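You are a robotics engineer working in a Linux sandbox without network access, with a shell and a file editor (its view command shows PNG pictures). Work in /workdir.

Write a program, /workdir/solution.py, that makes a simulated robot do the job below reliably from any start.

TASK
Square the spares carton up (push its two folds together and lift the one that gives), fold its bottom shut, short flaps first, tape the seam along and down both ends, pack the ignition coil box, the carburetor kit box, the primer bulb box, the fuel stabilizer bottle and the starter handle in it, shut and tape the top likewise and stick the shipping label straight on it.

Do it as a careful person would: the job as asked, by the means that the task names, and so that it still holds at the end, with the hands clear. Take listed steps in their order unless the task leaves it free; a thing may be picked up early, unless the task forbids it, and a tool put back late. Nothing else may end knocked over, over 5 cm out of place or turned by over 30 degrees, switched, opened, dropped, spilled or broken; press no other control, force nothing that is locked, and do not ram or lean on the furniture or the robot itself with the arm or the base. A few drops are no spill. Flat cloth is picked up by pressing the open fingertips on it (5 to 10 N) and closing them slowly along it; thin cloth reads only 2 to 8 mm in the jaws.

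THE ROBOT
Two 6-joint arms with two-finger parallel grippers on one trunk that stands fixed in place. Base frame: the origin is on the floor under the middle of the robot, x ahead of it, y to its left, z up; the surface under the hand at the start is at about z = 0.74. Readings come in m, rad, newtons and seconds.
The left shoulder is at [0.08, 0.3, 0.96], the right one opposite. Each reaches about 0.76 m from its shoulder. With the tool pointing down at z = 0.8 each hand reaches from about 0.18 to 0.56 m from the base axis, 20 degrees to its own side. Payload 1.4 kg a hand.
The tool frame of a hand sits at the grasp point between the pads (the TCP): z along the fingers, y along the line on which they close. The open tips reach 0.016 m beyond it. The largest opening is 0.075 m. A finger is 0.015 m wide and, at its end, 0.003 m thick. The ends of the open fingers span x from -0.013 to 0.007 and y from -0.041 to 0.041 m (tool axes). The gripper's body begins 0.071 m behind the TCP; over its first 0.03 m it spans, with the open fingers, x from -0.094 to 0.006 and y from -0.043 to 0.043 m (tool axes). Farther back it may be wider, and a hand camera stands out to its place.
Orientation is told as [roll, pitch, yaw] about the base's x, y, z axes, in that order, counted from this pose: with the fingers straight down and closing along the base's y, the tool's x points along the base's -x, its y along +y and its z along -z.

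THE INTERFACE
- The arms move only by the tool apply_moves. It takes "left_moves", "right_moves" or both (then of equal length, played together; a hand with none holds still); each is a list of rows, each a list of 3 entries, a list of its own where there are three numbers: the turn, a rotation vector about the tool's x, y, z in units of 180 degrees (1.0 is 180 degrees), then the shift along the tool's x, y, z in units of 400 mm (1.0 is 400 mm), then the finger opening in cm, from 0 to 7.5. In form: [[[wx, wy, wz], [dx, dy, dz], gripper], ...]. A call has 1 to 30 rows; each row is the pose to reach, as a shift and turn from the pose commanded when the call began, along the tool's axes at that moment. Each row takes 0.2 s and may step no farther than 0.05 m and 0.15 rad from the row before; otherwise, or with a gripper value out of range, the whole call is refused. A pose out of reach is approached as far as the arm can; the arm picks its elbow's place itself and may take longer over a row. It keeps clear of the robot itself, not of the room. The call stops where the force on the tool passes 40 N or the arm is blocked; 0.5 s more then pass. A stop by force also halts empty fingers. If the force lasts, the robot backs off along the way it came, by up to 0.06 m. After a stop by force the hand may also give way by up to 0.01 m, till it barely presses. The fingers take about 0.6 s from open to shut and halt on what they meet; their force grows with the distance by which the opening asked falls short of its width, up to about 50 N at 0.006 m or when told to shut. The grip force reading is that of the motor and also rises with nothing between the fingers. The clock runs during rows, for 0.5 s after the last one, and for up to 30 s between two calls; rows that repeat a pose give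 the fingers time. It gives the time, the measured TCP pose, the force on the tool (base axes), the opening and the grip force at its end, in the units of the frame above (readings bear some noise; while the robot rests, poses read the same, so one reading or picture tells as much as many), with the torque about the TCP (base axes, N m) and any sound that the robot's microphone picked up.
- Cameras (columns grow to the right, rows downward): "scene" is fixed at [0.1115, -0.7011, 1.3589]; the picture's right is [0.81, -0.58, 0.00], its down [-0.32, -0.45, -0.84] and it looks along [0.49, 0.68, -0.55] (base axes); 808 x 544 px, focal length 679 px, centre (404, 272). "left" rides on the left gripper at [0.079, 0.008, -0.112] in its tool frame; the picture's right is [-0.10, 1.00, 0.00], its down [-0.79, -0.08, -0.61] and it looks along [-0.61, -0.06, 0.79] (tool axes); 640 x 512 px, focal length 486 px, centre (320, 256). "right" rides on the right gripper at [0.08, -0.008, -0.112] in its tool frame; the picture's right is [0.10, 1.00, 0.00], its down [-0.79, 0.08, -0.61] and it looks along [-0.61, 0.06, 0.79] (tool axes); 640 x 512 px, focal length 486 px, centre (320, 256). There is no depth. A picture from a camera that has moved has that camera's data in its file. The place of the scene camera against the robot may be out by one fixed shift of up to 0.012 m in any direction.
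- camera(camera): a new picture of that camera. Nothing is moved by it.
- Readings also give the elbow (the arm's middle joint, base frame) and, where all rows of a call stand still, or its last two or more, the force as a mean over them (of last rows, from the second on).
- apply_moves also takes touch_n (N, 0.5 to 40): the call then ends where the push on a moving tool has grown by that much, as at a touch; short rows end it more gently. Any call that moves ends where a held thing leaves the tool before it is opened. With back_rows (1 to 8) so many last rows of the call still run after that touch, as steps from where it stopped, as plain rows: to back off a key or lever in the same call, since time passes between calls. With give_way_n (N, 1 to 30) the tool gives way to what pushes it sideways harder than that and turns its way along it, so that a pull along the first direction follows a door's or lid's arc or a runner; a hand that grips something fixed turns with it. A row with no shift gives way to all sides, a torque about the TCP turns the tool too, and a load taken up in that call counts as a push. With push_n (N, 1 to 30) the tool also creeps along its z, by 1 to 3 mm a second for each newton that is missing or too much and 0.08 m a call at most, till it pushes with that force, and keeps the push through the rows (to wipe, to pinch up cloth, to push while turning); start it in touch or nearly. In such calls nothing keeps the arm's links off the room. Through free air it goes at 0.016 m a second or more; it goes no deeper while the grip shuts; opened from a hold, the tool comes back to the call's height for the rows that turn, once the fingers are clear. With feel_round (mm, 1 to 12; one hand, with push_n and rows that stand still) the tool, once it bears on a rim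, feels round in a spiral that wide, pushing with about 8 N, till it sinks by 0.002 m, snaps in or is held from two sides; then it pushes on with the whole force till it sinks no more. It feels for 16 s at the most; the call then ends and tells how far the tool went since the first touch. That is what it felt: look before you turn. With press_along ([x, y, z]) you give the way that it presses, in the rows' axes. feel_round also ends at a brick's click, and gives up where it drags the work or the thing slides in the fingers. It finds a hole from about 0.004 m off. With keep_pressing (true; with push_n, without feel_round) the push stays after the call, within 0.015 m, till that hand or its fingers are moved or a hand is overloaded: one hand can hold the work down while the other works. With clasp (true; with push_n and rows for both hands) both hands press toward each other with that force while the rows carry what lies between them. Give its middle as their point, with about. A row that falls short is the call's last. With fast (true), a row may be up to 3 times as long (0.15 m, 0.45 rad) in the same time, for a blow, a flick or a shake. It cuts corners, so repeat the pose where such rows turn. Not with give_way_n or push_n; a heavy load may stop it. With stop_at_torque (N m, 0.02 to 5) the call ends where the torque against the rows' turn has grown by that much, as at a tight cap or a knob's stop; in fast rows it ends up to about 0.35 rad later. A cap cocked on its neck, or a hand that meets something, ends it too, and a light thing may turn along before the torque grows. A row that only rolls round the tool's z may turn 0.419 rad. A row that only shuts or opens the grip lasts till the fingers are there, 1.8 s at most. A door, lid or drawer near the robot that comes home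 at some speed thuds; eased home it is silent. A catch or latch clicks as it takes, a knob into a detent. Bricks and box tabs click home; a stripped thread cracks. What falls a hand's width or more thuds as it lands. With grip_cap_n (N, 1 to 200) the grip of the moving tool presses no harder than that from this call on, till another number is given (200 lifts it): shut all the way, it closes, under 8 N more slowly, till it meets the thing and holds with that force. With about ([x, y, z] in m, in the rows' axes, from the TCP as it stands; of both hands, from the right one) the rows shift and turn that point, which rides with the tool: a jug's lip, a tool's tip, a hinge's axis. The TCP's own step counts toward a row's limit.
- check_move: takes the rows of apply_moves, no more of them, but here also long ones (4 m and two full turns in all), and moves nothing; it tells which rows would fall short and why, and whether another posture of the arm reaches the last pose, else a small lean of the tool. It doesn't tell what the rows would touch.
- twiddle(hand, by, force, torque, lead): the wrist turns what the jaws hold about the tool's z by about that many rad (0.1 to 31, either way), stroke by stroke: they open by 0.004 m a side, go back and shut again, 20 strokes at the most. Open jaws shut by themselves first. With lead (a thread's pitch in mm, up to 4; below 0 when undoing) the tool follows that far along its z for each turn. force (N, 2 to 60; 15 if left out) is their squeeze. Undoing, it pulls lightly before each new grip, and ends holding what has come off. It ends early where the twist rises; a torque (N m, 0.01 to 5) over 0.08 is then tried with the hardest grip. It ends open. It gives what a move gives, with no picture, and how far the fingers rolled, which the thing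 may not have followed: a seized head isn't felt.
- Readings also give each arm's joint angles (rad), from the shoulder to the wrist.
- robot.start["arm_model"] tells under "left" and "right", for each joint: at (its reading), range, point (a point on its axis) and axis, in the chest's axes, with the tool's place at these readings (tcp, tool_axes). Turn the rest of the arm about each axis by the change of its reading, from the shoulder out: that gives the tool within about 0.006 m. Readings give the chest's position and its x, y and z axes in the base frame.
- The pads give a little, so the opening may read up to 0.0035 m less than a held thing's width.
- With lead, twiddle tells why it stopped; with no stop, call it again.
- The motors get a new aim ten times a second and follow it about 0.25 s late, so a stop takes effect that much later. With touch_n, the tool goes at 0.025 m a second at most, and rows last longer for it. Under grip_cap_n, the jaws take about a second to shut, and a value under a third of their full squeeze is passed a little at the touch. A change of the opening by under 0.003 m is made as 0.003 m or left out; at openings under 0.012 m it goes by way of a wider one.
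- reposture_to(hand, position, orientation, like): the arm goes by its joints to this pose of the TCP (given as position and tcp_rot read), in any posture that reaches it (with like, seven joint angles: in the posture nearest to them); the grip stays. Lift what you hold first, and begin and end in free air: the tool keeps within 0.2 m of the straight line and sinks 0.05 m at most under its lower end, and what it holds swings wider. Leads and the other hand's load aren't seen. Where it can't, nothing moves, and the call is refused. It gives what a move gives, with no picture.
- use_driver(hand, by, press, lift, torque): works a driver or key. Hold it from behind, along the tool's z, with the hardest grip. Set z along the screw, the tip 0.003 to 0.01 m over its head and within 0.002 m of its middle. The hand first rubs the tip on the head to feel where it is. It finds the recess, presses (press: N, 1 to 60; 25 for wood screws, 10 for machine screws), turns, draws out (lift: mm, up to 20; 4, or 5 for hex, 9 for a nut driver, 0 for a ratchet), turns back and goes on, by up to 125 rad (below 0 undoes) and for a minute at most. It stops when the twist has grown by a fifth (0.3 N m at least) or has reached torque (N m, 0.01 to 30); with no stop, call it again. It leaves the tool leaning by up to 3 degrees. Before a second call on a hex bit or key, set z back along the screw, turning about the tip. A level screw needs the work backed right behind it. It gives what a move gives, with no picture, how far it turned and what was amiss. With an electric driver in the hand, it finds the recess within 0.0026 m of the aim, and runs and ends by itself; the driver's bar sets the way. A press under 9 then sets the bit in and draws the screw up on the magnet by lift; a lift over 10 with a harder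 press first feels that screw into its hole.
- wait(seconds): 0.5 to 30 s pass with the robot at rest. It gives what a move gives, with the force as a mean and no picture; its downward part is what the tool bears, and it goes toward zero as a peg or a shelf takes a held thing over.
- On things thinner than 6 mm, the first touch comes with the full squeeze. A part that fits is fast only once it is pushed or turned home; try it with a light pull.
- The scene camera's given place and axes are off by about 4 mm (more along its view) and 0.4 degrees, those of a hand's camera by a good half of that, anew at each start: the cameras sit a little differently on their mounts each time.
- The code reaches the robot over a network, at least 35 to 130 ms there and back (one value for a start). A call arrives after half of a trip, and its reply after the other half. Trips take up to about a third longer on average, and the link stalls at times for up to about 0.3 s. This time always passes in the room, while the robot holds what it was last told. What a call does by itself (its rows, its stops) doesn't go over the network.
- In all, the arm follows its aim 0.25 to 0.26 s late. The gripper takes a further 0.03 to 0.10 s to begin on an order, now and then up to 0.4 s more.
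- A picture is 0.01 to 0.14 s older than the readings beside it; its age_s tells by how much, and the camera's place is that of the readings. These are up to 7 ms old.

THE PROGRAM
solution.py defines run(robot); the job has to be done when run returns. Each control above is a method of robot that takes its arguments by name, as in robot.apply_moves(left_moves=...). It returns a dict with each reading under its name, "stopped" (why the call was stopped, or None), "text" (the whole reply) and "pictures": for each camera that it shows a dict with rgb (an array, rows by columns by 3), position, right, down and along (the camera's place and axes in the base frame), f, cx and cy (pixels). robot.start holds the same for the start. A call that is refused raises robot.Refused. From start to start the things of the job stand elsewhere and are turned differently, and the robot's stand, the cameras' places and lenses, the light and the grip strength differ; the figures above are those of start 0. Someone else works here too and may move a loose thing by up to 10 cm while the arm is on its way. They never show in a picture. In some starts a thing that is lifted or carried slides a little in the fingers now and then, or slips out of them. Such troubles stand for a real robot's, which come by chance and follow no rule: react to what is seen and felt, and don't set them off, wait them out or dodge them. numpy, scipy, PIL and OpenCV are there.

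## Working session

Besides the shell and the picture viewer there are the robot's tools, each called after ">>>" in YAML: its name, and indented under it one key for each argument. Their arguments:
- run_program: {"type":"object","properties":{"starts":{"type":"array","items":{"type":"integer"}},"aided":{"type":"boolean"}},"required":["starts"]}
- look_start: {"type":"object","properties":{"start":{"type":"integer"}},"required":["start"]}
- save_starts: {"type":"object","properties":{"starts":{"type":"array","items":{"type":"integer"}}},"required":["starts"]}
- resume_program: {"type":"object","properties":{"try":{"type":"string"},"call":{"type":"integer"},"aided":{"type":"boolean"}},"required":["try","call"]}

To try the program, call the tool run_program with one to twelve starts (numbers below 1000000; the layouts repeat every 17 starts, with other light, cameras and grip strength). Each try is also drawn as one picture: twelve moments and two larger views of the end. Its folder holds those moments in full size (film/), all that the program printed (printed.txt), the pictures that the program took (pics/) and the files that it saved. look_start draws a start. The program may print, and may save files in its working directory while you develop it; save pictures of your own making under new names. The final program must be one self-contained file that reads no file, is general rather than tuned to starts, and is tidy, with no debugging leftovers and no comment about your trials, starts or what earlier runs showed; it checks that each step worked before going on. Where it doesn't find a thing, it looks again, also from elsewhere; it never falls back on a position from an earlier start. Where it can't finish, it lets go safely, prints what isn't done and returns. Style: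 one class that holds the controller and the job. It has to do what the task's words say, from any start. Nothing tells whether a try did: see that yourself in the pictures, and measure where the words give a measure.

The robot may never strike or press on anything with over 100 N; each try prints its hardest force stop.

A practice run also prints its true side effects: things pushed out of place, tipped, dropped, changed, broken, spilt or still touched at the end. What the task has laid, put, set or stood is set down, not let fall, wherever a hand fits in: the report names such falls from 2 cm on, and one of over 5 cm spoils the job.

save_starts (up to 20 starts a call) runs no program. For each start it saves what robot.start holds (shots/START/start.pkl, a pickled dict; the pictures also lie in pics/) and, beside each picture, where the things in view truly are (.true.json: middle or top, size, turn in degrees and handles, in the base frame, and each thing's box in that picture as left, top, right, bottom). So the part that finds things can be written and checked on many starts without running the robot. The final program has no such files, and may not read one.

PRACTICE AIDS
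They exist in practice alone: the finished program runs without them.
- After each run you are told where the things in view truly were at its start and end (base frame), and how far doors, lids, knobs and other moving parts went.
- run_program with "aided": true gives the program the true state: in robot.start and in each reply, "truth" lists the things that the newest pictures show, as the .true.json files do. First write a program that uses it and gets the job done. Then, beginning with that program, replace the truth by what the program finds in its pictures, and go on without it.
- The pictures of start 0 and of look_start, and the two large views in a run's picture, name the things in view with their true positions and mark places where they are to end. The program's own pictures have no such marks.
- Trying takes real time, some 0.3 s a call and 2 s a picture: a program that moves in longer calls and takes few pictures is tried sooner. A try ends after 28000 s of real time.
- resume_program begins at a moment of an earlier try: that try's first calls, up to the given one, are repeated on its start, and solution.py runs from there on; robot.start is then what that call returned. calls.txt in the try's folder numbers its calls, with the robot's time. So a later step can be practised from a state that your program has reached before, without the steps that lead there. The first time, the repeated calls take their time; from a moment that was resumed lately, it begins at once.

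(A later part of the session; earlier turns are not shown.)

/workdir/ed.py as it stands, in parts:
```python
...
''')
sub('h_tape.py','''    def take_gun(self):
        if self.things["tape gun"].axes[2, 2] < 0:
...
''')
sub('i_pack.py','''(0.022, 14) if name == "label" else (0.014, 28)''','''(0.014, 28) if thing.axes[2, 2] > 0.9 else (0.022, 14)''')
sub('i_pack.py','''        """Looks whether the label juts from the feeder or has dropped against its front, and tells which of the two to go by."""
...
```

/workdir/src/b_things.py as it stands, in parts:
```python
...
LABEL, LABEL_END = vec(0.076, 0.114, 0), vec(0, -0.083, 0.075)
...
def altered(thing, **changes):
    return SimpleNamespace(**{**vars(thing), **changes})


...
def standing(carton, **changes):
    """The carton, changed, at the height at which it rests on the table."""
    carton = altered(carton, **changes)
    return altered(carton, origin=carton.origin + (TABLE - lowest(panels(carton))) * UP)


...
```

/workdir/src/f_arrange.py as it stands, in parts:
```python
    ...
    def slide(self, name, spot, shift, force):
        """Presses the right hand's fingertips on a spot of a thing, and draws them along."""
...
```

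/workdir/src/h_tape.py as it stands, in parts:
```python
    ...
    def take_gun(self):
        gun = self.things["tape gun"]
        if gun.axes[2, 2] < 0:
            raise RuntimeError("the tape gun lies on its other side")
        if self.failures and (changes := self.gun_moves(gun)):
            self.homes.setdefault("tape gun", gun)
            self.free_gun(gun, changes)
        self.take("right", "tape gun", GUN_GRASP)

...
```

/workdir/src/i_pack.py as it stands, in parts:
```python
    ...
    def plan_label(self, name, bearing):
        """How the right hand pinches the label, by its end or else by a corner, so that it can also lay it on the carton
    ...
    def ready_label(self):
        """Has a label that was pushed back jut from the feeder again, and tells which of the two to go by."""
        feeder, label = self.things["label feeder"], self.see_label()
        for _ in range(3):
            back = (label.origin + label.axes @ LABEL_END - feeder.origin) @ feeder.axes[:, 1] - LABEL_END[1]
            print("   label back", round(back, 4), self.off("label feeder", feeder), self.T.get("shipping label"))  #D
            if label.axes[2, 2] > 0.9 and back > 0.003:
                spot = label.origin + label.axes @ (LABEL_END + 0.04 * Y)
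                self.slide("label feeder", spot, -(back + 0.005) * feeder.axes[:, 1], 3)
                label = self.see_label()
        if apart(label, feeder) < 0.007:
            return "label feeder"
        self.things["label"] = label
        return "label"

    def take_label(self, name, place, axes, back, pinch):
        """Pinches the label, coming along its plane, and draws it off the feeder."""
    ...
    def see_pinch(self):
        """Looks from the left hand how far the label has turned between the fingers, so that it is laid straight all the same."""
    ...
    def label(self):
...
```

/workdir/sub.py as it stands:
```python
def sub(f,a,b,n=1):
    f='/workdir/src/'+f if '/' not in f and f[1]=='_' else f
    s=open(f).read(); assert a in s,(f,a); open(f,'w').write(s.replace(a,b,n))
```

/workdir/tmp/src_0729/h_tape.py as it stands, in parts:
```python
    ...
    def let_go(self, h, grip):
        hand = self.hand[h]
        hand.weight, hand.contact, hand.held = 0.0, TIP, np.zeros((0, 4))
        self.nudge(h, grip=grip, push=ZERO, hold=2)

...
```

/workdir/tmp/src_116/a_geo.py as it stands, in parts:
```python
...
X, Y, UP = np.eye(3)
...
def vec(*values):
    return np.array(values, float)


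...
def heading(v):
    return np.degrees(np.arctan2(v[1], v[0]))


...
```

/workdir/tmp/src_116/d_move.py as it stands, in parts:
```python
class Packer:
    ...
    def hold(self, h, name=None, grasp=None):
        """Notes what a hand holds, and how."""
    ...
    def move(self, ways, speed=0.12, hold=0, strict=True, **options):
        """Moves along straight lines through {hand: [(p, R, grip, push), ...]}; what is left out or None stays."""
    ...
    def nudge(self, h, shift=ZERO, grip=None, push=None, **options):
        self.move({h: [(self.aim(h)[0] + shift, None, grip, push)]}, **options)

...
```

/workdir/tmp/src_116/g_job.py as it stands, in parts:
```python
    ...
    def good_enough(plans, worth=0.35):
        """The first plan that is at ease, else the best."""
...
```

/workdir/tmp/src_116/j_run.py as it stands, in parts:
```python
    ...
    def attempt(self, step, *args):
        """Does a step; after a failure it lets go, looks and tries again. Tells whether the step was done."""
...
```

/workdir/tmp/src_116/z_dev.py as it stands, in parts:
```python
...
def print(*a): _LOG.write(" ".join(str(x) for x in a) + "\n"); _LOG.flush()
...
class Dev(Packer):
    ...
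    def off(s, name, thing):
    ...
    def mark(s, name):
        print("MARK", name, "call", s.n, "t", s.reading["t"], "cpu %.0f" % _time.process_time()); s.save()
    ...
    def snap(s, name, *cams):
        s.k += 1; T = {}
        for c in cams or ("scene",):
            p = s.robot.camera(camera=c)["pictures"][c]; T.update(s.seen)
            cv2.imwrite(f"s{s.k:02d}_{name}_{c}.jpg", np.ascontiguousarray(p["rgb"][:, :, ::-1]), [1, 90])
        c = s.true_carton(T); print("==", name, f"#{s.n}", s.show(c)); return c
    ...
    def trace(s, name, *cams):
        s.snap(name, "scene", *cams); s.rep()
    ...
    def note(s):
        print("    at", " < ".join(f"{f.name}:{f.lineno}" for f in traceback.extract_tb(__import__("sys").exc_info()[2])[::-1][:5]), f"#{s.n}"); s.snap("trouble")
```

>>> run_program:
  starts: [1,4,12,15]
  aided: true

```text
start 1: the program ran to its end; ended at 307 s after 172 calls; force stops 0; side effects: spares label is still touched; picture: runs/117_start1/film.png
truly, at the start (base frame, m): spares carton middle [0.492, 0.053, 0.742], turned -87.0 degrees; ignition coil box middle [0.669, 0.385, 0.758], turned 84.0 degrees; spares carton inside top [0.45, 0.051, 0.818], turned -87.0 degrees; carburetor kit box middle [0.417, 0.221, 0.752], turned -174.0 degrees; primer bulb box middle [0.468, 0.463, 0.756], turned -85.0 degrees; fuel stabilizer bottle middle [0.589, 0.227, 0.753], turned -103.0 degrees; starter handle middle [0.314, 0.172, 0.75], turned 57.0 degrees; shipping label middle [0.553, -0.463, 0.815], turned -62.0 degrees; spares carton back bottom flap middle [0.412, -0.101, 0.751], turned to 0.0 degrees (shut 90.0, open 0.0); spares carton front bottom flap middle [0.405, 0.049, 0.742], turned to 0.0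 degrees (shut 90.0, open 0.0); spares carton left bottom flap middle [0.408, 0.079, 0.748], turned to 0.0 degrees (shut 90.0, open 0.0); spares carton right bottom flap middle [0.417, -0.131, 0.744], turned to -0.0 degrees (shut 90.0, open 0.0); spares carton back wall middle [0.498, -0.097, 0.751], turned to 178.0 degrees (shut 90.0, open 0.0); spares carton left wall middle [0.49, 0.083, 0.748], turned to 2.0 degrees (shut 90.0, open 0.0); spares carton back top flap middle [0.584, -0.093, 0.751], turned to 0.0 degrees (shut 90.0, open 0.0); red tape gun middle [0.353, -0.379, 0.769], turned 91.0 degrees
truly, at the end (base frame, m): spares carton middle [0.492, 0.053, 0.742], turned -87.0 degrees; ignition coil box middle [0.669, 0.385, 0.758], turned 84.0 degrees; spares carton inside top [0.45, 0.051, 0.818], turned -87.0 degrees; carburetor kit box middle [0.417, 0.221, 0.752], turned -174.0 degrees; primer bulb box middle [0.468, 0.463, 0.756], turned -85.0 degrees; fuel stabilizer bottle middle [0.589, 0.227, 0.753], turned -103.0 degrees; starter handle middle [0.314, 0.172, 0.75], turned 57.0 degrees; shipping label middle [0.477, -0.501, 0.862], turned -62.0 degrees; label feeder middle [0.576, -0.45, 0.777], turned -62.0 degrees; red tape gun middle [0.352, -0.383, 0.769], turned 91.0 degrees; spares carton back bottom flap middle [0.412, -0.101, 0.751], turned to 0.0 degrees (shut 90.0, open 0.0)
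truly, parts that move: spares carton back bottom flap turns from 90 (shut) to 0 (open) degrees: 0 at the start, 0 to 0 on the way, 0 at the end; spares carton front bottom flap turns from 90 (shut) to 0 (open) degrees: 0 at the start, 0 to 0 on the way, 0 at the end; spares carton left bottom flap turns from 90 (shut) to 0 (open) degrees: 0 at the start, 0 to 0 on the way, 0 at the end; spares carton right bottom flap turns from 90 (shut) to 0 (open) degrees: -0 at the start, -0 to -0 on the way, -0 at the end; spares carton back wall turns from 90 (shut) to 0 (open) degrees: 178 at the start, 178 to 178 on the way, 178 at the end; spares carton left wall turns from 90 (shut) to 0 (open) degrees: 2 at the start, 2 to 2 on the way, 2 at the end; spares carton back top flap turns from 90 (shut) to 0 (open) degrees: 0 at the start, 0 to 0 on the way, 0 at the end; spares carton left top flap turns from 90 (shut) to 0 (open) degrees: 0 at the start, 0 to 0 on the way, 0 at the end

start 4: the program ran to its end; ended at 298 s after 166 calls; force stops 1, the hardest at 40 N; side effects: spares label is still touched; picture: runs/117_start4/film.png
truly, at the start (base frame, m): spares carton middle [0.443, -0.014, 0.742], turned -71.0 degrees; ignition coil box middle [0.669, 0.243, 0.758], turned 135.0 degrees; spares carton inside top [0.403, -0.028, 0.818], turned -71.0 degrees; carburetor kit box middle [0.671, 0.404, 0.752], turned -152.0 degrees; primer bulb box middle [0.454, 0.275, 0.756], turned -168.0 degrees; fuel stabilizer bottle middle [0.295, 0.397, 0.753], turned -147.0 degrees; starter handle middle [0.269, 0.21, 0.75], turned 7.0 degrees; shipping label middle [0.495, -0.359, 0.815], turned -100.0 degrees; spares carton front bottom flap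 middle [0.361, -0.042, 0.742], turned to 0.0 degrees (shut 90.0, open 0.0); spares carton left bottom flap middle [0.355, -0.013, 0.748], turned to 0.0 degrees (shut 90.0, open 0.0); spares carton back bottom flap middle [0.409, -0.184, 0.751], turned to 0.0 degrees (shut 90.0, open 0.0); spares carton left wall middle [0.433, 0.014, 0.748], turned to 2.0 degrees (shut 90.0, open 0.0); spares carton right bottom flap middle [0.423, -0.211, 0.744], turned to -0.0 degrees (shut 90.0, open 0.0); spares carton back wall middle [0.491, -0.156, 0.751], turned to 178.0 degrees (shut 90.0, open 0.0); spares carton left top flap middle [0.511, 0.041, 0.748], turned to 0.0 degrees (shut 90.0, open 0.0); spares carton front top flap middle [0.524, 0.014, 0.742], turned to 0.0 degrees (shut 90.0, open 0.0)
truly, at the end (base frame, m): ignition coil box middle [0.669, 0.243, 0.758], turned 135.0 degrees; carburetor kit box middle [0.671, 0.404, 0.752], turned -152.0 degrees; primer bulb box middle [0.454, 0.275, 0.756], turned -168.0 degrees; fuel stabilizer bottle middle [0.295, 0.397, 0.753], turned -147.0 degrees; starter handle middle [0.269, 0.21, 0.75], turned 7.0 degrees; shipping label middle [0.415, -0.345, 0.886], turned -101.0 degrees; red tape gun middle [0.286, -0.39, 0.769], turned 91.0 degrees; spares carton back bottom flap middle [0.409, -0.184, 0.751], turned to 0.0 degrees (shut 90.0, open 0.0); label feeder middle [0.52, -0.363, 0.777], turned -100.0 degrees; spares carton right bottom flap middle [0.423, -0.211, 0.744], turned to -0.0 degrees (shut 90.0, open 0.0); spares carton back wall middle [0.491, -0.156, 0.751], turned to 178.0 degrees (shut 90.0, open 0.0); spares carton back top flap middle [0.573, -0.128, 0.751], turned to 0.0 degrees (shut 90.0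, open 0.0); spares carton right top flap middle [0.579, -0.158, 0.744], turned to -0.0 degrees (shut 90.0, open 0.0); spares carton left wall middle [0.433, 0.014, 0.748], turned to 2.0 degrees (shut 90.0, open 0.0); spares carton front top flap middle [0.524, 0.014, 0.742], turned to 0.0 degrees (shut 90.0, open 0.0); spares carton left top flap middle [0.511, 0.041, 0.748], turned to 0.0 degrees (shut 90.0, open 0.0)
truly, parts that move: spares carton front bottom flap turns from 90 (shut) to 0 (open) degrees: 0 at the start, 0 to 0 on the way, 0 at the end; spares carton left bottom flap turns from 90 (shut) to 0 (open) degrees: 0 at the start, 0 to 0 on the way, 0 at the end; spares carton back bottom flap turns from 90 (shut) to 0 (open) degrees: 0 at the start, 0 to 0 on the way, 0 at the end; spares carton left wall turns from 90 (shut) to 0 (open) degrees: 2 at the start, 2 to 2 on the way, 2 at the end; spares carton right bottom flap turns from 90 (shut) to 0 (open) degrees: -0 at the start, -0 to -0 on the way, -0 at the end; spares carton back wall turns from 90 (shut) to 0 (open) degrees: 178 at the start, 178 to 178 on the way, 178 at the end; spares carton left top flap turns from 90 (shut) to 0 (open) degrees: 0 at the start, 0 to 0 on the way, 0 at the end; spares carton front top flap turns from 90 (shut) to 0 (open) degrees: 0 at the start, 0 to 0 on the way, 0 at the end

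start 12: the program ran to its end; ended at 446 s after 225 calls; force stops 0; side effects: spares label is still touched; picture: runs/117_start12/film.png
truly, at the start (base frame, m): spares carton middle [0.388, 0.091, 0.742], turned -84.0 degrees; ignition coil box middle [0.239, 0.435, 0.758], turned -26.0 degrees; spares carton inside top [0.346, 0.087, 0.818], turned -84.0 degrees; carburetor kit box middle [0.579, 0.285, 0.752], turned -11.0 degrees; primer bulb box middle [0.475, 0.264, 0.756], turned 150.0 degrees; fuel stabilizer bottle middle [0.408, 0.419, 0.753], turned 40.0 degrees; starter handle middle [0.287, 0.279, 0.75], turned -57.0 degrees; shipping label middle [0.423, -0.383, 0.815], turned -61.0 degrees; red tape gun middle [0.248, -0.333, 0.769], turned 94.0 degrees; label feeder middle [0.445, -0.371, 0.777], turned -61.0 degrees; spares carton left bottom flap middle [0.303, 0.112, 0.748], turned to 0.0 degrees (shut 90.0, open 0.0); spares carton left wall middle [0.384, 0.121, 0.748], turned to 2.0 degrees (shut 90.0, open 0.0); spares carton front bottom flap middle [0.302, 0.082, 0.742], turned to 0.0 degrees (shut 90.0, open 0.0); spares carton left top flap middle [0.466, 0.131, 0.748], turned to 0.0 degrees (shut 90.0, open 0.0); spares carton front top flap middle [0.474, 0.101, 0.742], turned to 0.0 degrees (shut 90.0, open 0.0); spares carton right bottom flap middle [0.326, -0.097, 0.744], turned to -0.0 degrees (shut 90.0, open 0.0)
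truly, at the end (base frame, m): spares carton middle [0.388, 0.091, 0.742], turned -84.0 degrees; ignition coil box middle [0.239, 0.435, 0.758], turned -26.0 degrees; spares carton inside top [0.346, 0.087, 0.818], turned -84.0 degrees; carburetor kit box middle [0.579, 0.285, 0.752], turned -11.0 degrees; primer bulb box middle [0.475, 0.264, 0.756], turned 150.0 degrees; fuel stabilizer bottle middle [0.408, 0.419, 0.753], turned 40.0 degrees; starter handle middle [0.287, 0.279, 0.75], turned -57.0 degrees; shipping label middle [0.344, -0.428, 0.864], turned -61.0 degrees; label feeder middle [0.445, -0.371, 0.777], turned -61.0 degrees; red tape gun middle [0.25, -0.334, 0.769], turned 92.0 degrees; spares carton back bottom flap middle [0.319, -0.067, 0.751], turned to 0.0 degrees (shut 90.0, open 0.0); spares carton back wall middle [0.405, -0.058, 0.751], turned to 178.0 degrees (shut 90.0, open 0.0); spares carton back top flap middle [0.491, -0.048, 0.751], turned to 0.0 degrees (shut 90.0, open 0.0); leaflet middle [0.655, -0.007, 0.873], turned -83.0 degrees
truly, parts that move: spares carton left bottom flap turns from 90 (shut) to 0 (open) degrees: 0 at the start, 0 to 0 on the way, 0 at the end; spares carton left wall turns from 90 (shut) to 0 (open) degrees: 2 at the start, 2 to 2 on the way, 2 at the end; spares carton front bottom flap turns from 90 (shut) to 0 (open) degrees: 0 at the start, 0 to 0 on the way, 0 at the end; spares carton left top flap turns from 90 (shut) to 0 (open) degrees: 0 at the start, 0 to 0 on the way, 0 at the end; spares carton front top flap turns from 90 (shut) to 0 (open) degrees: 0 at the start, 0 to 0 on the way, 0 at the end; spares carton right bottom flap turns from 90 (shut) to 0 (open) degrees: -0 at the start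, -0 to -0 on the way, -0 at the end; spares carton back bottom flap turns from 90 (shut) to 0 (open) degrees: 0 at the start, 0 to 0 on the way, 0 at the end; spares carton right wall turns from 90 (shut) to 0 (open) degrees: 2 at the start, 2 to 2 on the way, 2 at the end

start 15: the program ran to its end; ended at 374 s after 199 calls; force stops 0; side effects: spares label is still touched; picture: runs/117_start15/film.png
truly, at the start (base frame, m): spares carton middle [0.301, -0.247, 0.742], turned -125.0 degrees; ignition coil box middle [0.477, -0.168, 0.758], turned 41.0 degrees; spares carton inside top [0.266, -0.223, 0.818], turned -125.0 degrees; carburetor kit box middle [0.6, -0.028, 0.752], turned 48.0 degrees; primer bulb box middle [0.513, 0.047, 0.756], turned 43.0 degrees; fuel stabilizer bottle middle [0.357, 0.067, 0.753], turned -119.0 degrees; starter handle middle [0.368, -0.039, 0.75], turned 42.0 degrees; shipping label middle [0.053, -0.526, 0.815], turned -157.0 degrees; spares carton back top flap middle [0.287, -0.419, 0.751], turned to 0.0 degrees (shut 90.0, open 0.0); spares carton back wall middle [0.216, -0.37, 0.751], turned to 178.0 degrees (shut 90.0, open 0.0); spares carton front top flap middle [0.372, -0.296, 0.742], turned to 0.0 degrees (shut 90.0, open 0.0); spares carton back bottom flap middle [0.145, -0.321, 0.751], turned to 0.0 degrees (shut 90.0, open 0.0); spares carton left top flap middle [0.386, -0.269, 0.748], turned to 0.0 degrees (shut 90.0, open 0.0); spares carton left wall middle [0.318, -0.222, 0.748], turned to 2.0 degrees (shut 90.0, open 0.0); leaflet middle [0.486, -0.49, 0.873], turned -137.0 degrees; spares carton front bottom flap middle [0.23, -0.198, 0.742], turned to 0.0 degrees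 (shut 90.0, open 0.0)
truly, at the end (base frame, m): spares carton middle [0.301, -0.247, 0.742], turned -125.0 degrees; ignition coil box middle [0.477, -0.168, 0.758], turned 41.0 degrees; spares carton inside top [0.266, -0.223, 0.818], turned -125.0 degrees; carburetor kit box middle [0.6, -0.028, 0.752], turned 48.0 degrees; primer bulb box middle [0.513, 0.047, 0.756], turned 43.0 degrees; fuel stabilizer bottle middle [0.357, 0.067, 0.753], turned -119.0 degrees; starter handle middle [0.368, -0.039, 0.75], turned 42.0 degrees; shipping label middle [0.028, -0.491, 0.883], turned -141.0 degrees; label feeder middle [0.063, -0.55, 0.777], turned -157.0 degrees; red tape gun middle [-0.171, -0.528, 0.769], turned 46.0 degrees; spares carton back bottom flap middle [0.145, -0.321, 0.751], turned to 0.0 degrees (shut 90.0, open 0.0); spares carton back wall middle [0.216, -0.37, 0.751], turned to 178.0 degrees (shut 90.0, open 0.0); spares carton back top flap middle [0.287, -0.419, 0.751], turned to 0.0 degrees (shut 90.0, open 0.0); spares carton front bottom flap middle [0.23, -0.198, 0.742], turned to 0.0 degrees (shut 90.0, open 0.0); spares carton left bottom flap middle [0.25, -0.175, 0.748], turned to 0.0 degrees (shut 90.0, open 0.0); spares carton left wall middle [0.318, -0.222, 0.748], turned to 2.0 degrees (shut 90.0, open 0.0)
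truly, parts that move: spares carton back top flap turns from 90 (shut) to 0 (open) degrees: 0 at the start, 0 to 0 on the way, 0 at the end; spares carton back wall turns from 90 (shut) to 0 (open) degrees: 178 at the start, 178 to 178 on the way, 178 at the end; spares carton front top flap turns from 90 (shut) to 0 (open) degrees: 0 at the start, 0 to 0 on the way, 0 at the end; spares carton back bottom flap turns from 90 (shut) to 0 (open) degrees: 0 at the start, 0 to 0 on the way, 0 at the end; spares carton left top flap turns from 90 (shut) to 0 (open) degrees: 0 at the start, 0 to 0 on the way, 0 at the end; spares carton left wall turns from 90 (shut) to 0 (open) degrees: 2 at the start, 2 to 2 on the way, 2 at the end; spares carton front bottom flap turns from 90 (shut) to 0 (open) degrees: 0 at the start, 0 to 0 on the way, 0 at the end; spares carton right wall turns from 90 (shut) to 0 (open) degrees: 2 at the start, 2 to 2 on the way, 2 at the end
```

```bash
cd /workdir; for s in 1 4 12 15; do echo "=== $s"; awk '/MARK begun/{f=1} f' runs/117_start$s/log.txt | grep -v "^  #[0-9]* t=.* l pt" | grep -v "^==" | grep -v "label plan" | sed 's/np.float64//g;s/  */ /g' | cut -c1-170; done
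```

```text
=== 1
MARK begun call 75 t 184.9 cpu 35
 #77 t=184.9 r pt [ 0.273 -0.45 1.036] e [ 0. -0. -0.] deg [0. 0. 0.] F [0.7, 0.3, -0.4] w 0.0 42.3
 #83 t=201.1 r pt [ 0.361 -0.359 0.792] e [ 1.8 4.1 -6.4] deg [ 1.1 -0. 0. ] F [-0.5, -0.7, 3.7] w 0.0 42.4
 #84 t=202.7 r pt [ 0.36 -0.358 0.792] e [ 1.2 4.6 -6.8] deg [1.3 0.1 0.1] F [-1.2, 0.3, 6.7] w 0.0 42.0
 #85 t=204.5 r pt [ 0.324 -0.38 0.793] e [ 0.4 1.6 -5.9] deg [ 1.5 0.2 -1. ] F [2.5, 1.1, 3.6] w 0.0 42.3
 find tape gu #89 -3 -3 mm 0.4 deg 0.85 121
HUB wanted [-0.0354 -0.0186 -0. ] got [-0.0362 -0.0208 0. ] -0.9590406783620438 -3 -3 mm 0.4 deg
 #91 t=208.2 r pt [ 0.303 -0.444 0.881] e [ 0. -1.1 -0.9] deg [-0. 0.2 -0.3] F [-0.1, -0.5, -0.4] w 0.0 42.2
 freeing (array([ 0.0354, 0.0186, -25. ]), (0.0), (0.0), (-0.08)) 1.0 [ 0.0354 0.0186 -25. ]
 approach tape gu -3 -3 mm 0.4 deg -> 0 6 mm -0.0 deg dz 4 0.25 67 []
 find tape gu #96 0 -5 mm -0.0 deg 0.80 169
 grip tape gu 0.0219 59.2
 find tape gu #107 -2 -8 mm 0.2 deg 0.73 171
HANDLE got [-0.0033 -0.0129 0.0026] -26.16167820942286 -2 -8 mm 0.2 deg
 #109 t=235.4 r pt [ 0.312 -0.481 0.852] e [-0.9 -3. 0.1] deg [-0.6 -0.2 0. ] F [-0.5, 1.2, 0.6] w 0.0 45.2
 approach tape gu -2 -8 mm 0.2 deg -> 1 -0 mm 0.1 deg dz 6 0.82 119 []
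 grip tape gu 0.0219 58.7
 #130 t=261.9 r pt [ 0.396 -0.239 0.766] e [ 1.6 -2.2 1.7] deg [-0.7 0.2 0.1] F [1.4, -1.2, 4.0] w 0.0219 59.1
 #131 t=263.0 r pt [ 0.398 -0.24 0.765] e [ 2.9 -4.5 1.4] deg [-0.8 0.2 -0.3] F [0.6, -2.3, 4.7] w 0.0219 58.6
MARK gun call 134 t 266.9 cpu 37
 #140 t=277.1 r pt [ 0.547 -0.488 0.809] e [-5.1 2.5 -6.3] deg [0.6 1.3 0.2] F [-1.8, 0.5, 2.4] w 0.0 44.8
 #141 t=278.7 r pt [ 0.566 -0.479 0.809] e [-5.6 1.5 -6.4] deg [0.6 1.4 0.6] F [-1.3, 0.7, -0.5] w 0.0 45.7
 #144 t=280.6 r pt [ 0.565 -0.481 0.844] e [-1.4 -2.4 -5.1] deg [0.1 0.4 0.7] F [1.8, -0.6, -0.3] w 0.0 45.2
MARK pushed call 144 t 280.6 cpu 37
 label lies [ 0.5532 -0.4622 0.8131] [0. 0. 1.] 0.96 121
 label back 0.0018 -3 2 mm -0.3 deg {'name': 'shipping label', 'centre': [0.553, -0.463, 0.815], 'size': [0.076, 0.114, 0.0], 'yaw': -62.0, 'tilt': 0, 'foot_top_z': [0.81
 label back 0.0018 -3 2 mm -0.3 deg {'name': 'shipping label', 'centre': [0.553, -0.463, 0.815], 'size': [0.076, 0.114, 0.0], 'yaw': -62.0, 'tilt': 0, 'foot_top_z': [0.81
 label back 0.0018 -3 2 mm -0.3 deg {'name': 'shipping label', 'centre': [0.553, -0.463, 0.815], 'size': [0.076, 0.114, 0.0], 'yaw': -62.0, 'tilt': 0, 'foot_top_z': [0.81
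GO BY label feeder
 #151 t=288.4 r pt [ 0.458 -0.516 0.936] e [-0.5 1.7 -6.9] deg [ 0.8 0.5 -0.1] F [0.7, -1.6, 0.1] w 0.0 44.9
 approach label f -3 2 mm -0.3 deg -> 0 2 mm 0.4 deg dz -3 0.95 135 []
 #161 t=300.4 r pt [ 0.513 -0.478 0.81 ] e [-2.4 2.7 -1.4] deg [0.1 0.4 0.7] F [-2.3, 0.1, 0.4] w 0.03 0.1
 label grip 0.0 59.0 45.4
 #164 t=302.7 r pt [ 0.517 -0.479 0.819] e [1.8 2. 7.5] deg [ 1.4 -1.3 0.9] F [-1.8, -0.7, 0.5] w 0.0 59.0
 #167 t=305.5 r pt [ 0.448 -0.514 0.855] e [ -4.3 1.3 -11. ] deg [0.7 0.8 0.1] F [0.0, 0.3, -1.4] w 0.0 59.2
TAKEN
 no view left [ 0.4771 -0.4998 0.8573]
 pinch seen #168 [0. 0. 0. 0. 0.] 0.0 0 0.0 (-62.0, 38, array([ 0.002, -0. , 0.007]))
 #171 t=306.8 r pt [ 0.449 -0.515 0.886] e [-3. -0.3 -9.9] deg [0.5 0.6 0.1] F [-0.1, -0.3, -0.6] w 0.0 58.8
=== 4
MARK begun call 76 t 186.2 cpu 34
 #78 t=186.2 r pt [ 0.273 -0.449 1.031] e [ 0. -0. -0.] deg [0. 0. 0.] F [1.0, -0.1, 0.7] w 0.0 38.2
 #81 t=198.1 r pt [ 0.291 -0.369 0.793] e [-0.2 3.5 -5.2] deg [ 0.5 -0.2 0.5] F [0.0, -1.6, 5.9] w 0.0 38.2
 #82 t=199.9 r pt [ 0.251 -0.363 0.794] e [-0.7 2.5 -4.5] deg [ 0.5 -0.2 -0.3] F [4.1, 0.2, 4.3] w 0.0 38.2
 find tape gu #86 -3 -1 mm 1.0 deg 0.83 161
HUB wanted [-0.0394 0.0072 -0. ] got [-0.0425 0.0067 -0. ] -0.4353252555607554 -3 -1 mm 1.0 deg
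 #88 t=203.9 r pt [ 0.228 -0.433 0.88 ] e [ 0.2 -1.2 -0.5] deg [-0.5 -0.2 -0.9] F [-0.4, 0.6, 0.0] w 0.0 37.8
 freeing (array([ 0.0394, -0.0072, -25. ]), (0.0), (0.0), (-0.08)) 1.01 [ 0.0394 -0.0072 -25. ]
 approach tape gu -3 -1 mm 1.0 deg -> -1 3 mm -0.2 deg dz 3 0.25 79 []
 find tape gu #93 0 -3 mm 0.0 deg 0.74 110
 grip tape gu 0.0218 51.4
 find tape gu #103 -2 -1 mm -0.5 deg 0.81 182
HANDLE got [-0.0083 0.0036 0.0009] -25.94664582796034 -2 -1 mm -0.5 deg
 #105 t=228.2 r pt [ 0.236 -0.471 0.858] e [-0.9 -0.4 -0.7] deg [-0.1 0.1 -0.3] F [0.6, -0.3, -0.4] w 0.0 39.3
 approach tape gu -2 -1 mm -0.5 deg -> -2 -1 mm -0.4 deg dz 2 0.86 119 []
 grip tape gu 0.0218 51.2
 #123 t=251.4 r pt [ 0.331 -0.25 0.766] e [ 3.4 -2.8 1.8] deg [-0.4 -0.4 0.3] F [0.4, -1.2, 2.8] w 0.0218 51.2
 #124 t=252.4 r pt [ 0.332 -0.248 0.765] e [ 4.7 -4.2 0.6] deg [-0.4 -0.1 -0.5] F [0.2, -1.6, 1.6] w 0.0218 51.3
MARK gun call 127 t 256.1 cpu 37
 #131 t=262.2 r pt [ 0.476 -0.385 0.812] e [-0.6 1.5 -3.7] deg [ 0.1 0.4 -0.1] F [0.0, 0.2, 3.9] w 0.0 39.5
 #132 t=263.6 r pt [ 0.49 -0.388 0.811] e [-8.1 2.7 -4. ] deg [ 0.7 2. -0. ] F [-1.9, 0.0, 1.4] w 0.0 39.3
 #135 t=265.4 r pt [ 0.491 -0.387 0.844] e [ 1.1 0.5 -6.8] deg [ 0.4 0.3 -0. ] F [0.1, 0.0, -0.6] w 0.0 39.7
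MARK pushed call 135 t 265.4 cpu 37
 label lies [ 0.494 -0.3588 0.813 ] [0. 0. 1.] 0.98 105
 label back 0.0003 -1 -3 mm -0.3 deg {'name': 'shipping label', 'centre': [0.495, -0.359, 0.815], 'size': [0.076, 0.114, 0.0], 'yaw': -100.0, 'tilt': 0, 'foot_top_z': [0.
 label back 0.0003 -1 -3 mm -0.3 deg {'name': 'shipping label', 'centre': [0.495, -0.359, 0.815], 'size': [0.076, 0.114, 0.0], 'yaw': -100.0, 'tilt': 0, 'foot_top_z': [0.
 label back 0.0003 -1 -3 mm -0.3 deg {'name': 'shipping label', 'centre': [0.495, -0.359, 0.815], 'size': [0.076, 0.114, 0.0], 'yaw': -100.0, 'tilt': 0, 'foot_top_z': [0.
GO BY label feeder
 #142 t=273.0 r pt [ 0.428 -0.387 0.958] e [1. 1.1 1.4] deg [-0.3 -0.2 0. ] F [-2.1, -0.4, -0.1] w 0.0 39.1
 approach label f -1 -3 mm -0.3 deg -> -0 -1 mm -0.2 deg dz -0 0.96 132 []
 #150 t=284.1 r pt [ 0.454 -0.353 0.817] e [ 2.4 -1.1 2.6] deg [-0.4 -0.4 -0.1] F [-0.3, 0.7, 0.6] w 0.03 0.0
 STOP 151 ['stopped in row 1 (right hand): the force on the tool passed its limit at 40 N (the readings are from after the stop); the commanded pose is now the measured o
 label grip 0.0003 51.1 39.4
 #155 t=286.8 r pt [ 0.46 -0.354 0.828] e [ 1. -0.3 1.1] deg [ 0. -0.2 0. ] F [0.1, 0.3, 0.2] w 0.0003 51.1
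 #158 t=289.6 r pt [ 0.387 -0.342 0.879] e [-0.3 -0.8 -2. ] deg [-0.3 -0.1 0.1] F [1.3, 0.3, -1.2] w 0.0003 50.8
TAKEN
 pinch seen #162 [ 0.0129 0.0043 -3.8524 -4.0121 -1.868 ] 0.98 44 -3.7 (-101.0, 50, array([-0. , 0.017, 0.009]))
 #165 t=297.3 r pt [ 0.388 -0.34 0.913] e [0.4 0.2 2.4] deg [-0.3 -0.1 0.2] F [-0.1, -0.5, -0.9] w 0.0003 51.4
=== 12
MARK begun call 123 t 299.2 cpu 60
 #125 t=299.2 r pt [ 0.274 -0.448 1.033] e [-0. 0. 0.] deg [0. 0. 0.] F [0.2, -0.2, -0.6] w 0.0 42.0
 #129 t=311.6 r pt [ 0.249 -0.317 0.794] e [-6.8 0.9 -4.4] deg [0. 1.2 0.2] F [0.8, -0.1, 5.4] w 0.0 42.1
 STOP 130 ["right hand out of reach, approached as far as the arm can: row 4 (row 4: the arm would meet the robot's body; short by 0.005 m and 0.0 rad)"]
 #131 t=313.8 r pt [ 0.211 -0.335 0.794] e [ 1.5 0.5 -0. ] deg [ 0.1 -0.3 0.1] F [-1.2, -0.3, 2.7] w 0.0 41.7
 find tape gu #135 2 -4 mm 0.3 deg 0.98 81
HUB wanted [-0.0346 -0.02 -0. ] got [-0.0294 -0.0165 0. ] -3.815154886002645 2 -4 mm 0.3 deg
 #137 t=317.5 r pt [ 0.191 -0.396 0.882] e [-0.6 0.3 0.6] deg [ 0.1 -0.2 -0.6] F [0.4, -0.2, 0.2] w 0.0 42.1
 freeing (array([ 0.0346, 0.02 , 25. ]), (0.0), (0.0), (-0.135)) 0.46 [ 0.0346 0.02 -25. ]
 approach tape gu 2 -4 mm 0.3 deg -> -2 1 mm 0.0 deg dz 6 0.25 41 []
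 find tape gu #142 1 -4 mm -0.2 deg 0.40 46 | 1 -4 mm -0.1 deg 0.40 46
 find tape gu #146 1 -3 mm -0.4 deg 0.92 116 | -44 25 mm -84.6 deg 0.25 84
 grip tape gu 0.0219 55.8
 find tape gu #158 2 -9 mm -0.0 deg 0.66 187 | -2 -4 mm 0.7 deg 0.66 184
 find tape gu #162 1 -6 mm -0.2 deg 0.68 300 | 1 -6 mm -0.2 deg 0.68 293
 find tape gu #165 1 -5 mm 0.3 deg 0.68 402 | 1 -5 mm 0.3 deg 0.68 402
HANDLE got [ 0.0103 -0.0018 0.0006] 21.192189583894447 1 -5 mm 0.3 deg
 #167 t=370.3 r pt [ 0.201 -0.443 0.827] e [-2.9 3.2 0.3] deg [ 0.1 0.5 -0.6] F [-0.9, 1.5, 1.3] w 0.0 42.9
 approach tape gu 1 -5 mm 0.3 deg -> -1 -4 mm 0.0 deg dz 7 0.83 121 []
 grip tape gu 0.0219 55.7
 #183 t=396.6 r pt [ 0.291 -0.194 0.771] e [ 2.9 -2.2 7.1] deg [-0.2 -0. -0.6] F [-0.2, 1.6, 14.3] w 0.0219 56.2
 #184 t=397.6 r pt [ 0.291 -0.193 0.77 ] e [ 2.7 -3.5 6.2] deg [-0.4 0.1 -0.3] F [-0.9, -4.0, 13.3] w 0.0219 55.8
MARK gun call 187 t 401.4 cpu 70
 #191 t=408.3 r pt [ 0.424 -0.416 0.812] e [-2.2 -1.2 -3.6] deg [-0.1 0.7 -0.4] F [-0.7, 1.1, 3.9] w 0.0 43.5
 #192 t=409.7 r pt [ 0.441 -0.404 0.811] e [-4.1 -0.4 -3.9] deg [-0.7 1.6 0.6] F [-2.1, 0.6, 1.1] w 0.0 43.6
 #195 t=411.5 r pt [ 0.442 -0.401 0.846] e [ 0.7 2.7 -5.6] deg [0.1 0.8 1. ] F [-0.7, 0.0, 0.2] w 0.0 42.8
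MARK pushed call 195 t 411.5 cpu 71
 label lies [ 0.4233 -0.3827 0.8138] [0. 0. 1.] 0.79 96
 label back 0.0013 0 -0 mm 1.0 deg {'name': 'shipping label', 'centre': [0.423, -0.383, 0.815], 'size': [0.076, 0.114, 0.0], 'yaw': -61.0, 'tilt': 0, 'foot_top_z': [0.814
 label back 0.0013 0 -0 mm 1.0 deg {'name': 'shipping label', 'centre': [0.423, -0.383, 0.815], 'size': [0.076, 0.114, 0.0], 'yaw': -61.0, 'tilt': 0, 'foot_top_z': [0.814
 label back 0.0013 0 -0 mm 1.0 deg {'name': 'shipping label', 'centre': [0.423, -0.383, 0.815], 'size': [0.076, 0.114, 0.0], 'yaw': -61.0, 'tilt': 0, 'foot_top_z': [0.814
GO BY label feeder
 #202 t=420.6 r pt [ 0.376 -0.442 0.954] e [ 0.2 1.2 -1.2] deg [0.2 0.2 0.3] F [0.1, -0.7, -0.3] w 0.0 43.3
 approach label f 0 -0 mm 1.0 deg -> 1 0 mm 0.9 deg dz -3 0.99 135 []
 #211 t=432.1 r pt [ 0.39 -0.409 0.814] e [ 3.6 -3.3 2. ] deg [-0.5 -0.4 -0.3] F [0.7, 0.0, -0.1] w 0.03 0.0
 label grip 0.0002 55.7 43.1
 #214 t=434.8 r pt [ 0.394 -0.408 0.826] e [ 7.7 -2.2 13.6] deg [ 2. -2.7 -0.1] F [-4.0, -0.7, 5.0] w 0.0002 55.7
 #217 t=437.4 r pt [ 0.325 -0.444 0.866] e [ 1. -2.9 -0.5] deg [ 0. -0.5 -0.2] F [0.6, -0.6, -1.2] w 0.0002 56.6
TAKEN
 pinch seen #221 [-0.0031 0.0034 0.4028 -2.6265 -0.4809] 0.96 50 0.7 (-61.0, 51, array([-0.005, 0. , 0.005]))
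 #224 t=445.5 r pt [ 0.326 -0.446 0.896] e [ 2.3 -4.8 -0.2] deg [-0.1 -0.6 -0.3] F [-0.2, 0.9, -1.0] w 0.0002 55.6
=== 15
MARK begun call 97 t 214.2 cpu 44
 #99 t=214.2 r pt [ 0.28 -0.454 1.04 ] e [ 0. 0. -0.] deg [0. 0. 0.] F [0.7, -1.1, 0.9] w 0.0 34.2
 #102 t=225.8 r pt [-0.156 -0.519 0.796] e [-1.1 -1.2 -3.1] deg [-0.6 0.1 -0. ] F [-0.8, -1.0, 8.9] w 0.0 34.9
 #103 t=227.7 r pt [-0.173 -0.48 0.797] e [-1.9 0.7 -1.6] deg [-0. 0.3 -0.3] F [1.2, -3.5, 8.7] w 0.0 34.6
 find tape gu #107 -0 7 mm 0.8 deg 0.82 141
HUB wanted [-0.0156 0.0368 -0. ] got [-0.0143 0.0422 0. ] -11.905865281972481 -0 7 mm 0.8 deg
 #109 t=232.4 r pt [-0.172 -0.552 0.874] e [ 1.7 -1. 0.2] deg [-0.1 0.2 -0.1] F [-0.1, 1.7, 0.0] w 0.0 34.9
 freeing (array([ 0.0156, -0.0368, 25. ]), (0.0), (0.0), (-0.08)) 0.29 [ 0.0156 -0.0368 -25. ]
 approach tape gu -0 7 mm 0.8 deg -> 5 9 mm -0.5 deg dz 7 0.25 69 []
 find tape gu #114 -3 6 mm 1.0 deg 0.65 115 | 59 14 mm 105.0 deg 0.25 136
 find tape gu #120 -1 3 mm 1.0 deg 0.64 242 | -1 3 mm 1.0 deg 0.63 243
 find tape gu #125 -1 5 mm 0.9 deg 0.56 412 | -3 7 mm -2.0 deg 0.55 409
 grip tape gu 0.0218 50.2
 find tape gu #136 -1 3 mm -0.4 deg 0.81 129
HANDLE got [ 0.0001 0.003 -0.0004] 9.941451942496464 -1 3 mm -0.4 deg
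 #138 t=299.5 r pt [-0.137 -0.534 0.883] e [ 2.5 1.8 -1.1] deg [ 0.9 -0.5 0.2] F [0.1, -0.5, -0.3] w 0.0 39.0
 approach tape gu -1 3 mm -0.4 deg -> -2 4 mm -0.4 deg dz 4 0.82 120 []
 grip tape gu 0.0218 49.8
 #156 t=322.8 r pt [-0.042 -0.455 0.771] e [-0.4 -1.4 6.8] deg [-0.8 0.1 0.1] F [0.1, 0.1, 0.3] w 0.0218 49.7
 #157 t=323.9 r pt [-0.039 -0.453 0.769] e [1.7 0.2 5.1] deg [-0.5 -0.2 0.1] F [-1.3, -0.4, 0.3] w 0.0218 49.5
MARK gun call 160 t 327.7 cpu 56
 #163 t=332.9 r pt [ 0.023 -0.52 0.814] e [-0.4 2.3 -1.4] deg [-0.1 0.2 0.5] F [-0.2, 0.0, 4.5] w 0.0 38.5
 #164 t=334.3 r pt [ 0.032 -0.537 0.814] e [ 0.4 5.8 -1.1] deg [1.6 0.3 0.4] F [0.2, 1.6, 1.5] w 0.0 38.4
 #167 t=336.2 r pt [ 0.033 -0.536 0.853] e [ 0.4 0.8 -1.5] deg [0.6 0.2 0. ] F [-0.1, 0.5, -1.2] w 0.0 38.7
MARK pushed call 167 t 336.2 cpu 56
 label lies [ 0.0544 -0.5227 0.8166] [0. 0. 1.] 0.92 91
 label back 0.0008 1 4 mm 0.0 deg {'name': 'shipping label', 'centre': [0.053, -0.526, 0.815], 'size': [0.076, 0.114, 0.0], 'yaw': -157.0, 'tilt': 0, 'foot_top_z': [0.814
 label back 0.0008 1 4 mm 0.0 deg {'name': 'shipping label', 'centre': [0.053, -0.526, 0.815], 'size': [0.076, 0.114, 0.0], 'yaw': -157.0, 'tilt': 0, 'foot_top_z': [0.814
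 label back 0.0008 1 4 mm 0.0 deg {'name': 'shipping label', 'centre': [0.053, -0.526, 0.815], 'size': [0.076, 0.114, 0.0], 'yaw': -157.0, 'tilt': 0, 'foot_top_z': [0.814
GO BY label feeder
 #174 t=343.2 r pt [ 0.027 -0.487 0.962] e [ 2.3 -0.8 0.5] deg [-0.1 0. 0.5] F [-0.6, -0.8, 0.2] w 0.0 38.9
 approach label f 1 4 mm 0.0 deg -> 1 4 mm 0.0 deg dz 0 0.0 0 []
 find label f #180 4 5 mm -0.1 deg 0.95 173
 #188 t=367.3 r pt [ 0.013 -0.492 0.815] e [-2.4 -0.6 -0. ] deg [ 0.2 -0. -0. ] F [-1.1, 0.0, -1.1] w 0.0299 0.2
 label grip 0.0 50.1 38.7
 #191 t=369.6 r pt [ 0.016 -0.497 0.83 ] e [ 0.1 -5.4 14.5] deg [-0.5 -2.5 -2.3] F [-4.8, 1.9, 5.4] w 0.0 50.1
 #194 t=372.1 r pt [ 0.004 -0.471 0.891] e [-1.8 -2.8 0.9] deg [-0.4 0.2 -0.6] F [0.8, 0.1, -0.7] w 0.0 50.0
TAKEN
 no view left [ 0.0285 -0.4925 0.8848]
 pinch seen #195 [0. 0. 0. 0. 0.] 0.0 0 0.0 (-142.0, 46, array([ 0. , 0. , -0.001]))
 #198 t=373.4 r pt [ 0.002 -0.469 0.921] e [-3.7 -0.5 0.7] deg [-0.4 0.2 -0.5] F [-0.6, -0.6, -1.4] w 0.0 50.4
```

```bash
cd /workdir && python3 - <<'EOF'
from sub import sub
sub('h_tape.py','''            self.homes.setdefault("tape gun", gun)
''','')
sub('i_pack.py','''self.off("label feeder", feeder), self.T.get("shipping label"))''','''[self.T.get("shipping label", {}).get(k) for k in ("centre", "yaw", "tilt")], heading(label.axes[:, 0]))''')
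EOF
cat > e52.py <<'EOF'
def lab(d, tag): t = d.T.get("shipping label", {}); print(tag, t.get("centre"), t.get("yaw"), t.get("tilt"))
def run(robot):
    d = Dev(robot)
    try:
        d.attempt(d.begin); d.mark("begun")
        f = d.things["label feeder"]; d.failures = 0
        d.carton = standing(altered(d.across, flaps=np.full((2, 4), 90.0)))
        d.see_carton = lambda: []
        lab(d, "START")
        plan = d.good_enough((d.plan_label("label feeder", bearing) for bearing in range(80, 19, -10)), 0.7)
        d.take_label("label feeder", *plan.way); d.mark("taken")
        f = d.things["label feeder"]
        # test set-up: lay it back, and push it in off centre
        p, R = d.pinch.home
        d.move({"right": [(p + 0.03 * UP - 0.01 * f.axes[:, 1], R), (p + 0.002 * UP, R)]}, speed=0.05, strict=False); d.hold("right")
        d.nudge("right", grip=3.0, hold=3); d.nudge("right", -0.035 * f.axes[:, 1], speed=0.05)
        d.trace("back", "right"); lab(d, "LAID BACK"); d.mark("laid")
        d.slide("label feeder", f.origin + f.axes @ (LABEL_END + vec(0.02, 0.045, 0)), 0.018 * f.axes[:, 1], 3)
        d.trace("pushed", "right"); lab(d, "PUSHED"); d.mark("pushed")
        for d.failures in (1, 2, 3):
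            try:
                name = d.ready_label(); print("GO BY", name); d.trace("ready", "right")
                plan = d.good_enough((d.plan_label(name, bearing) for bearing in range(80, 19, -10)), 0.7)
                d.take_label(name, *plan.way); print("TAKEN"); d.nudge("right", 0.03 * UP); d.see_pinch(); d.trace("taken", "right", "left"); break
            except RuntimeError as e:
                print("Trouble", e); d.note(); d.let_go()
    except Exception: print(traceback.format_exc()[-900:])
    d.snap("end")
EOF
./b2.sh e52.py
```

```text
(no output)
```

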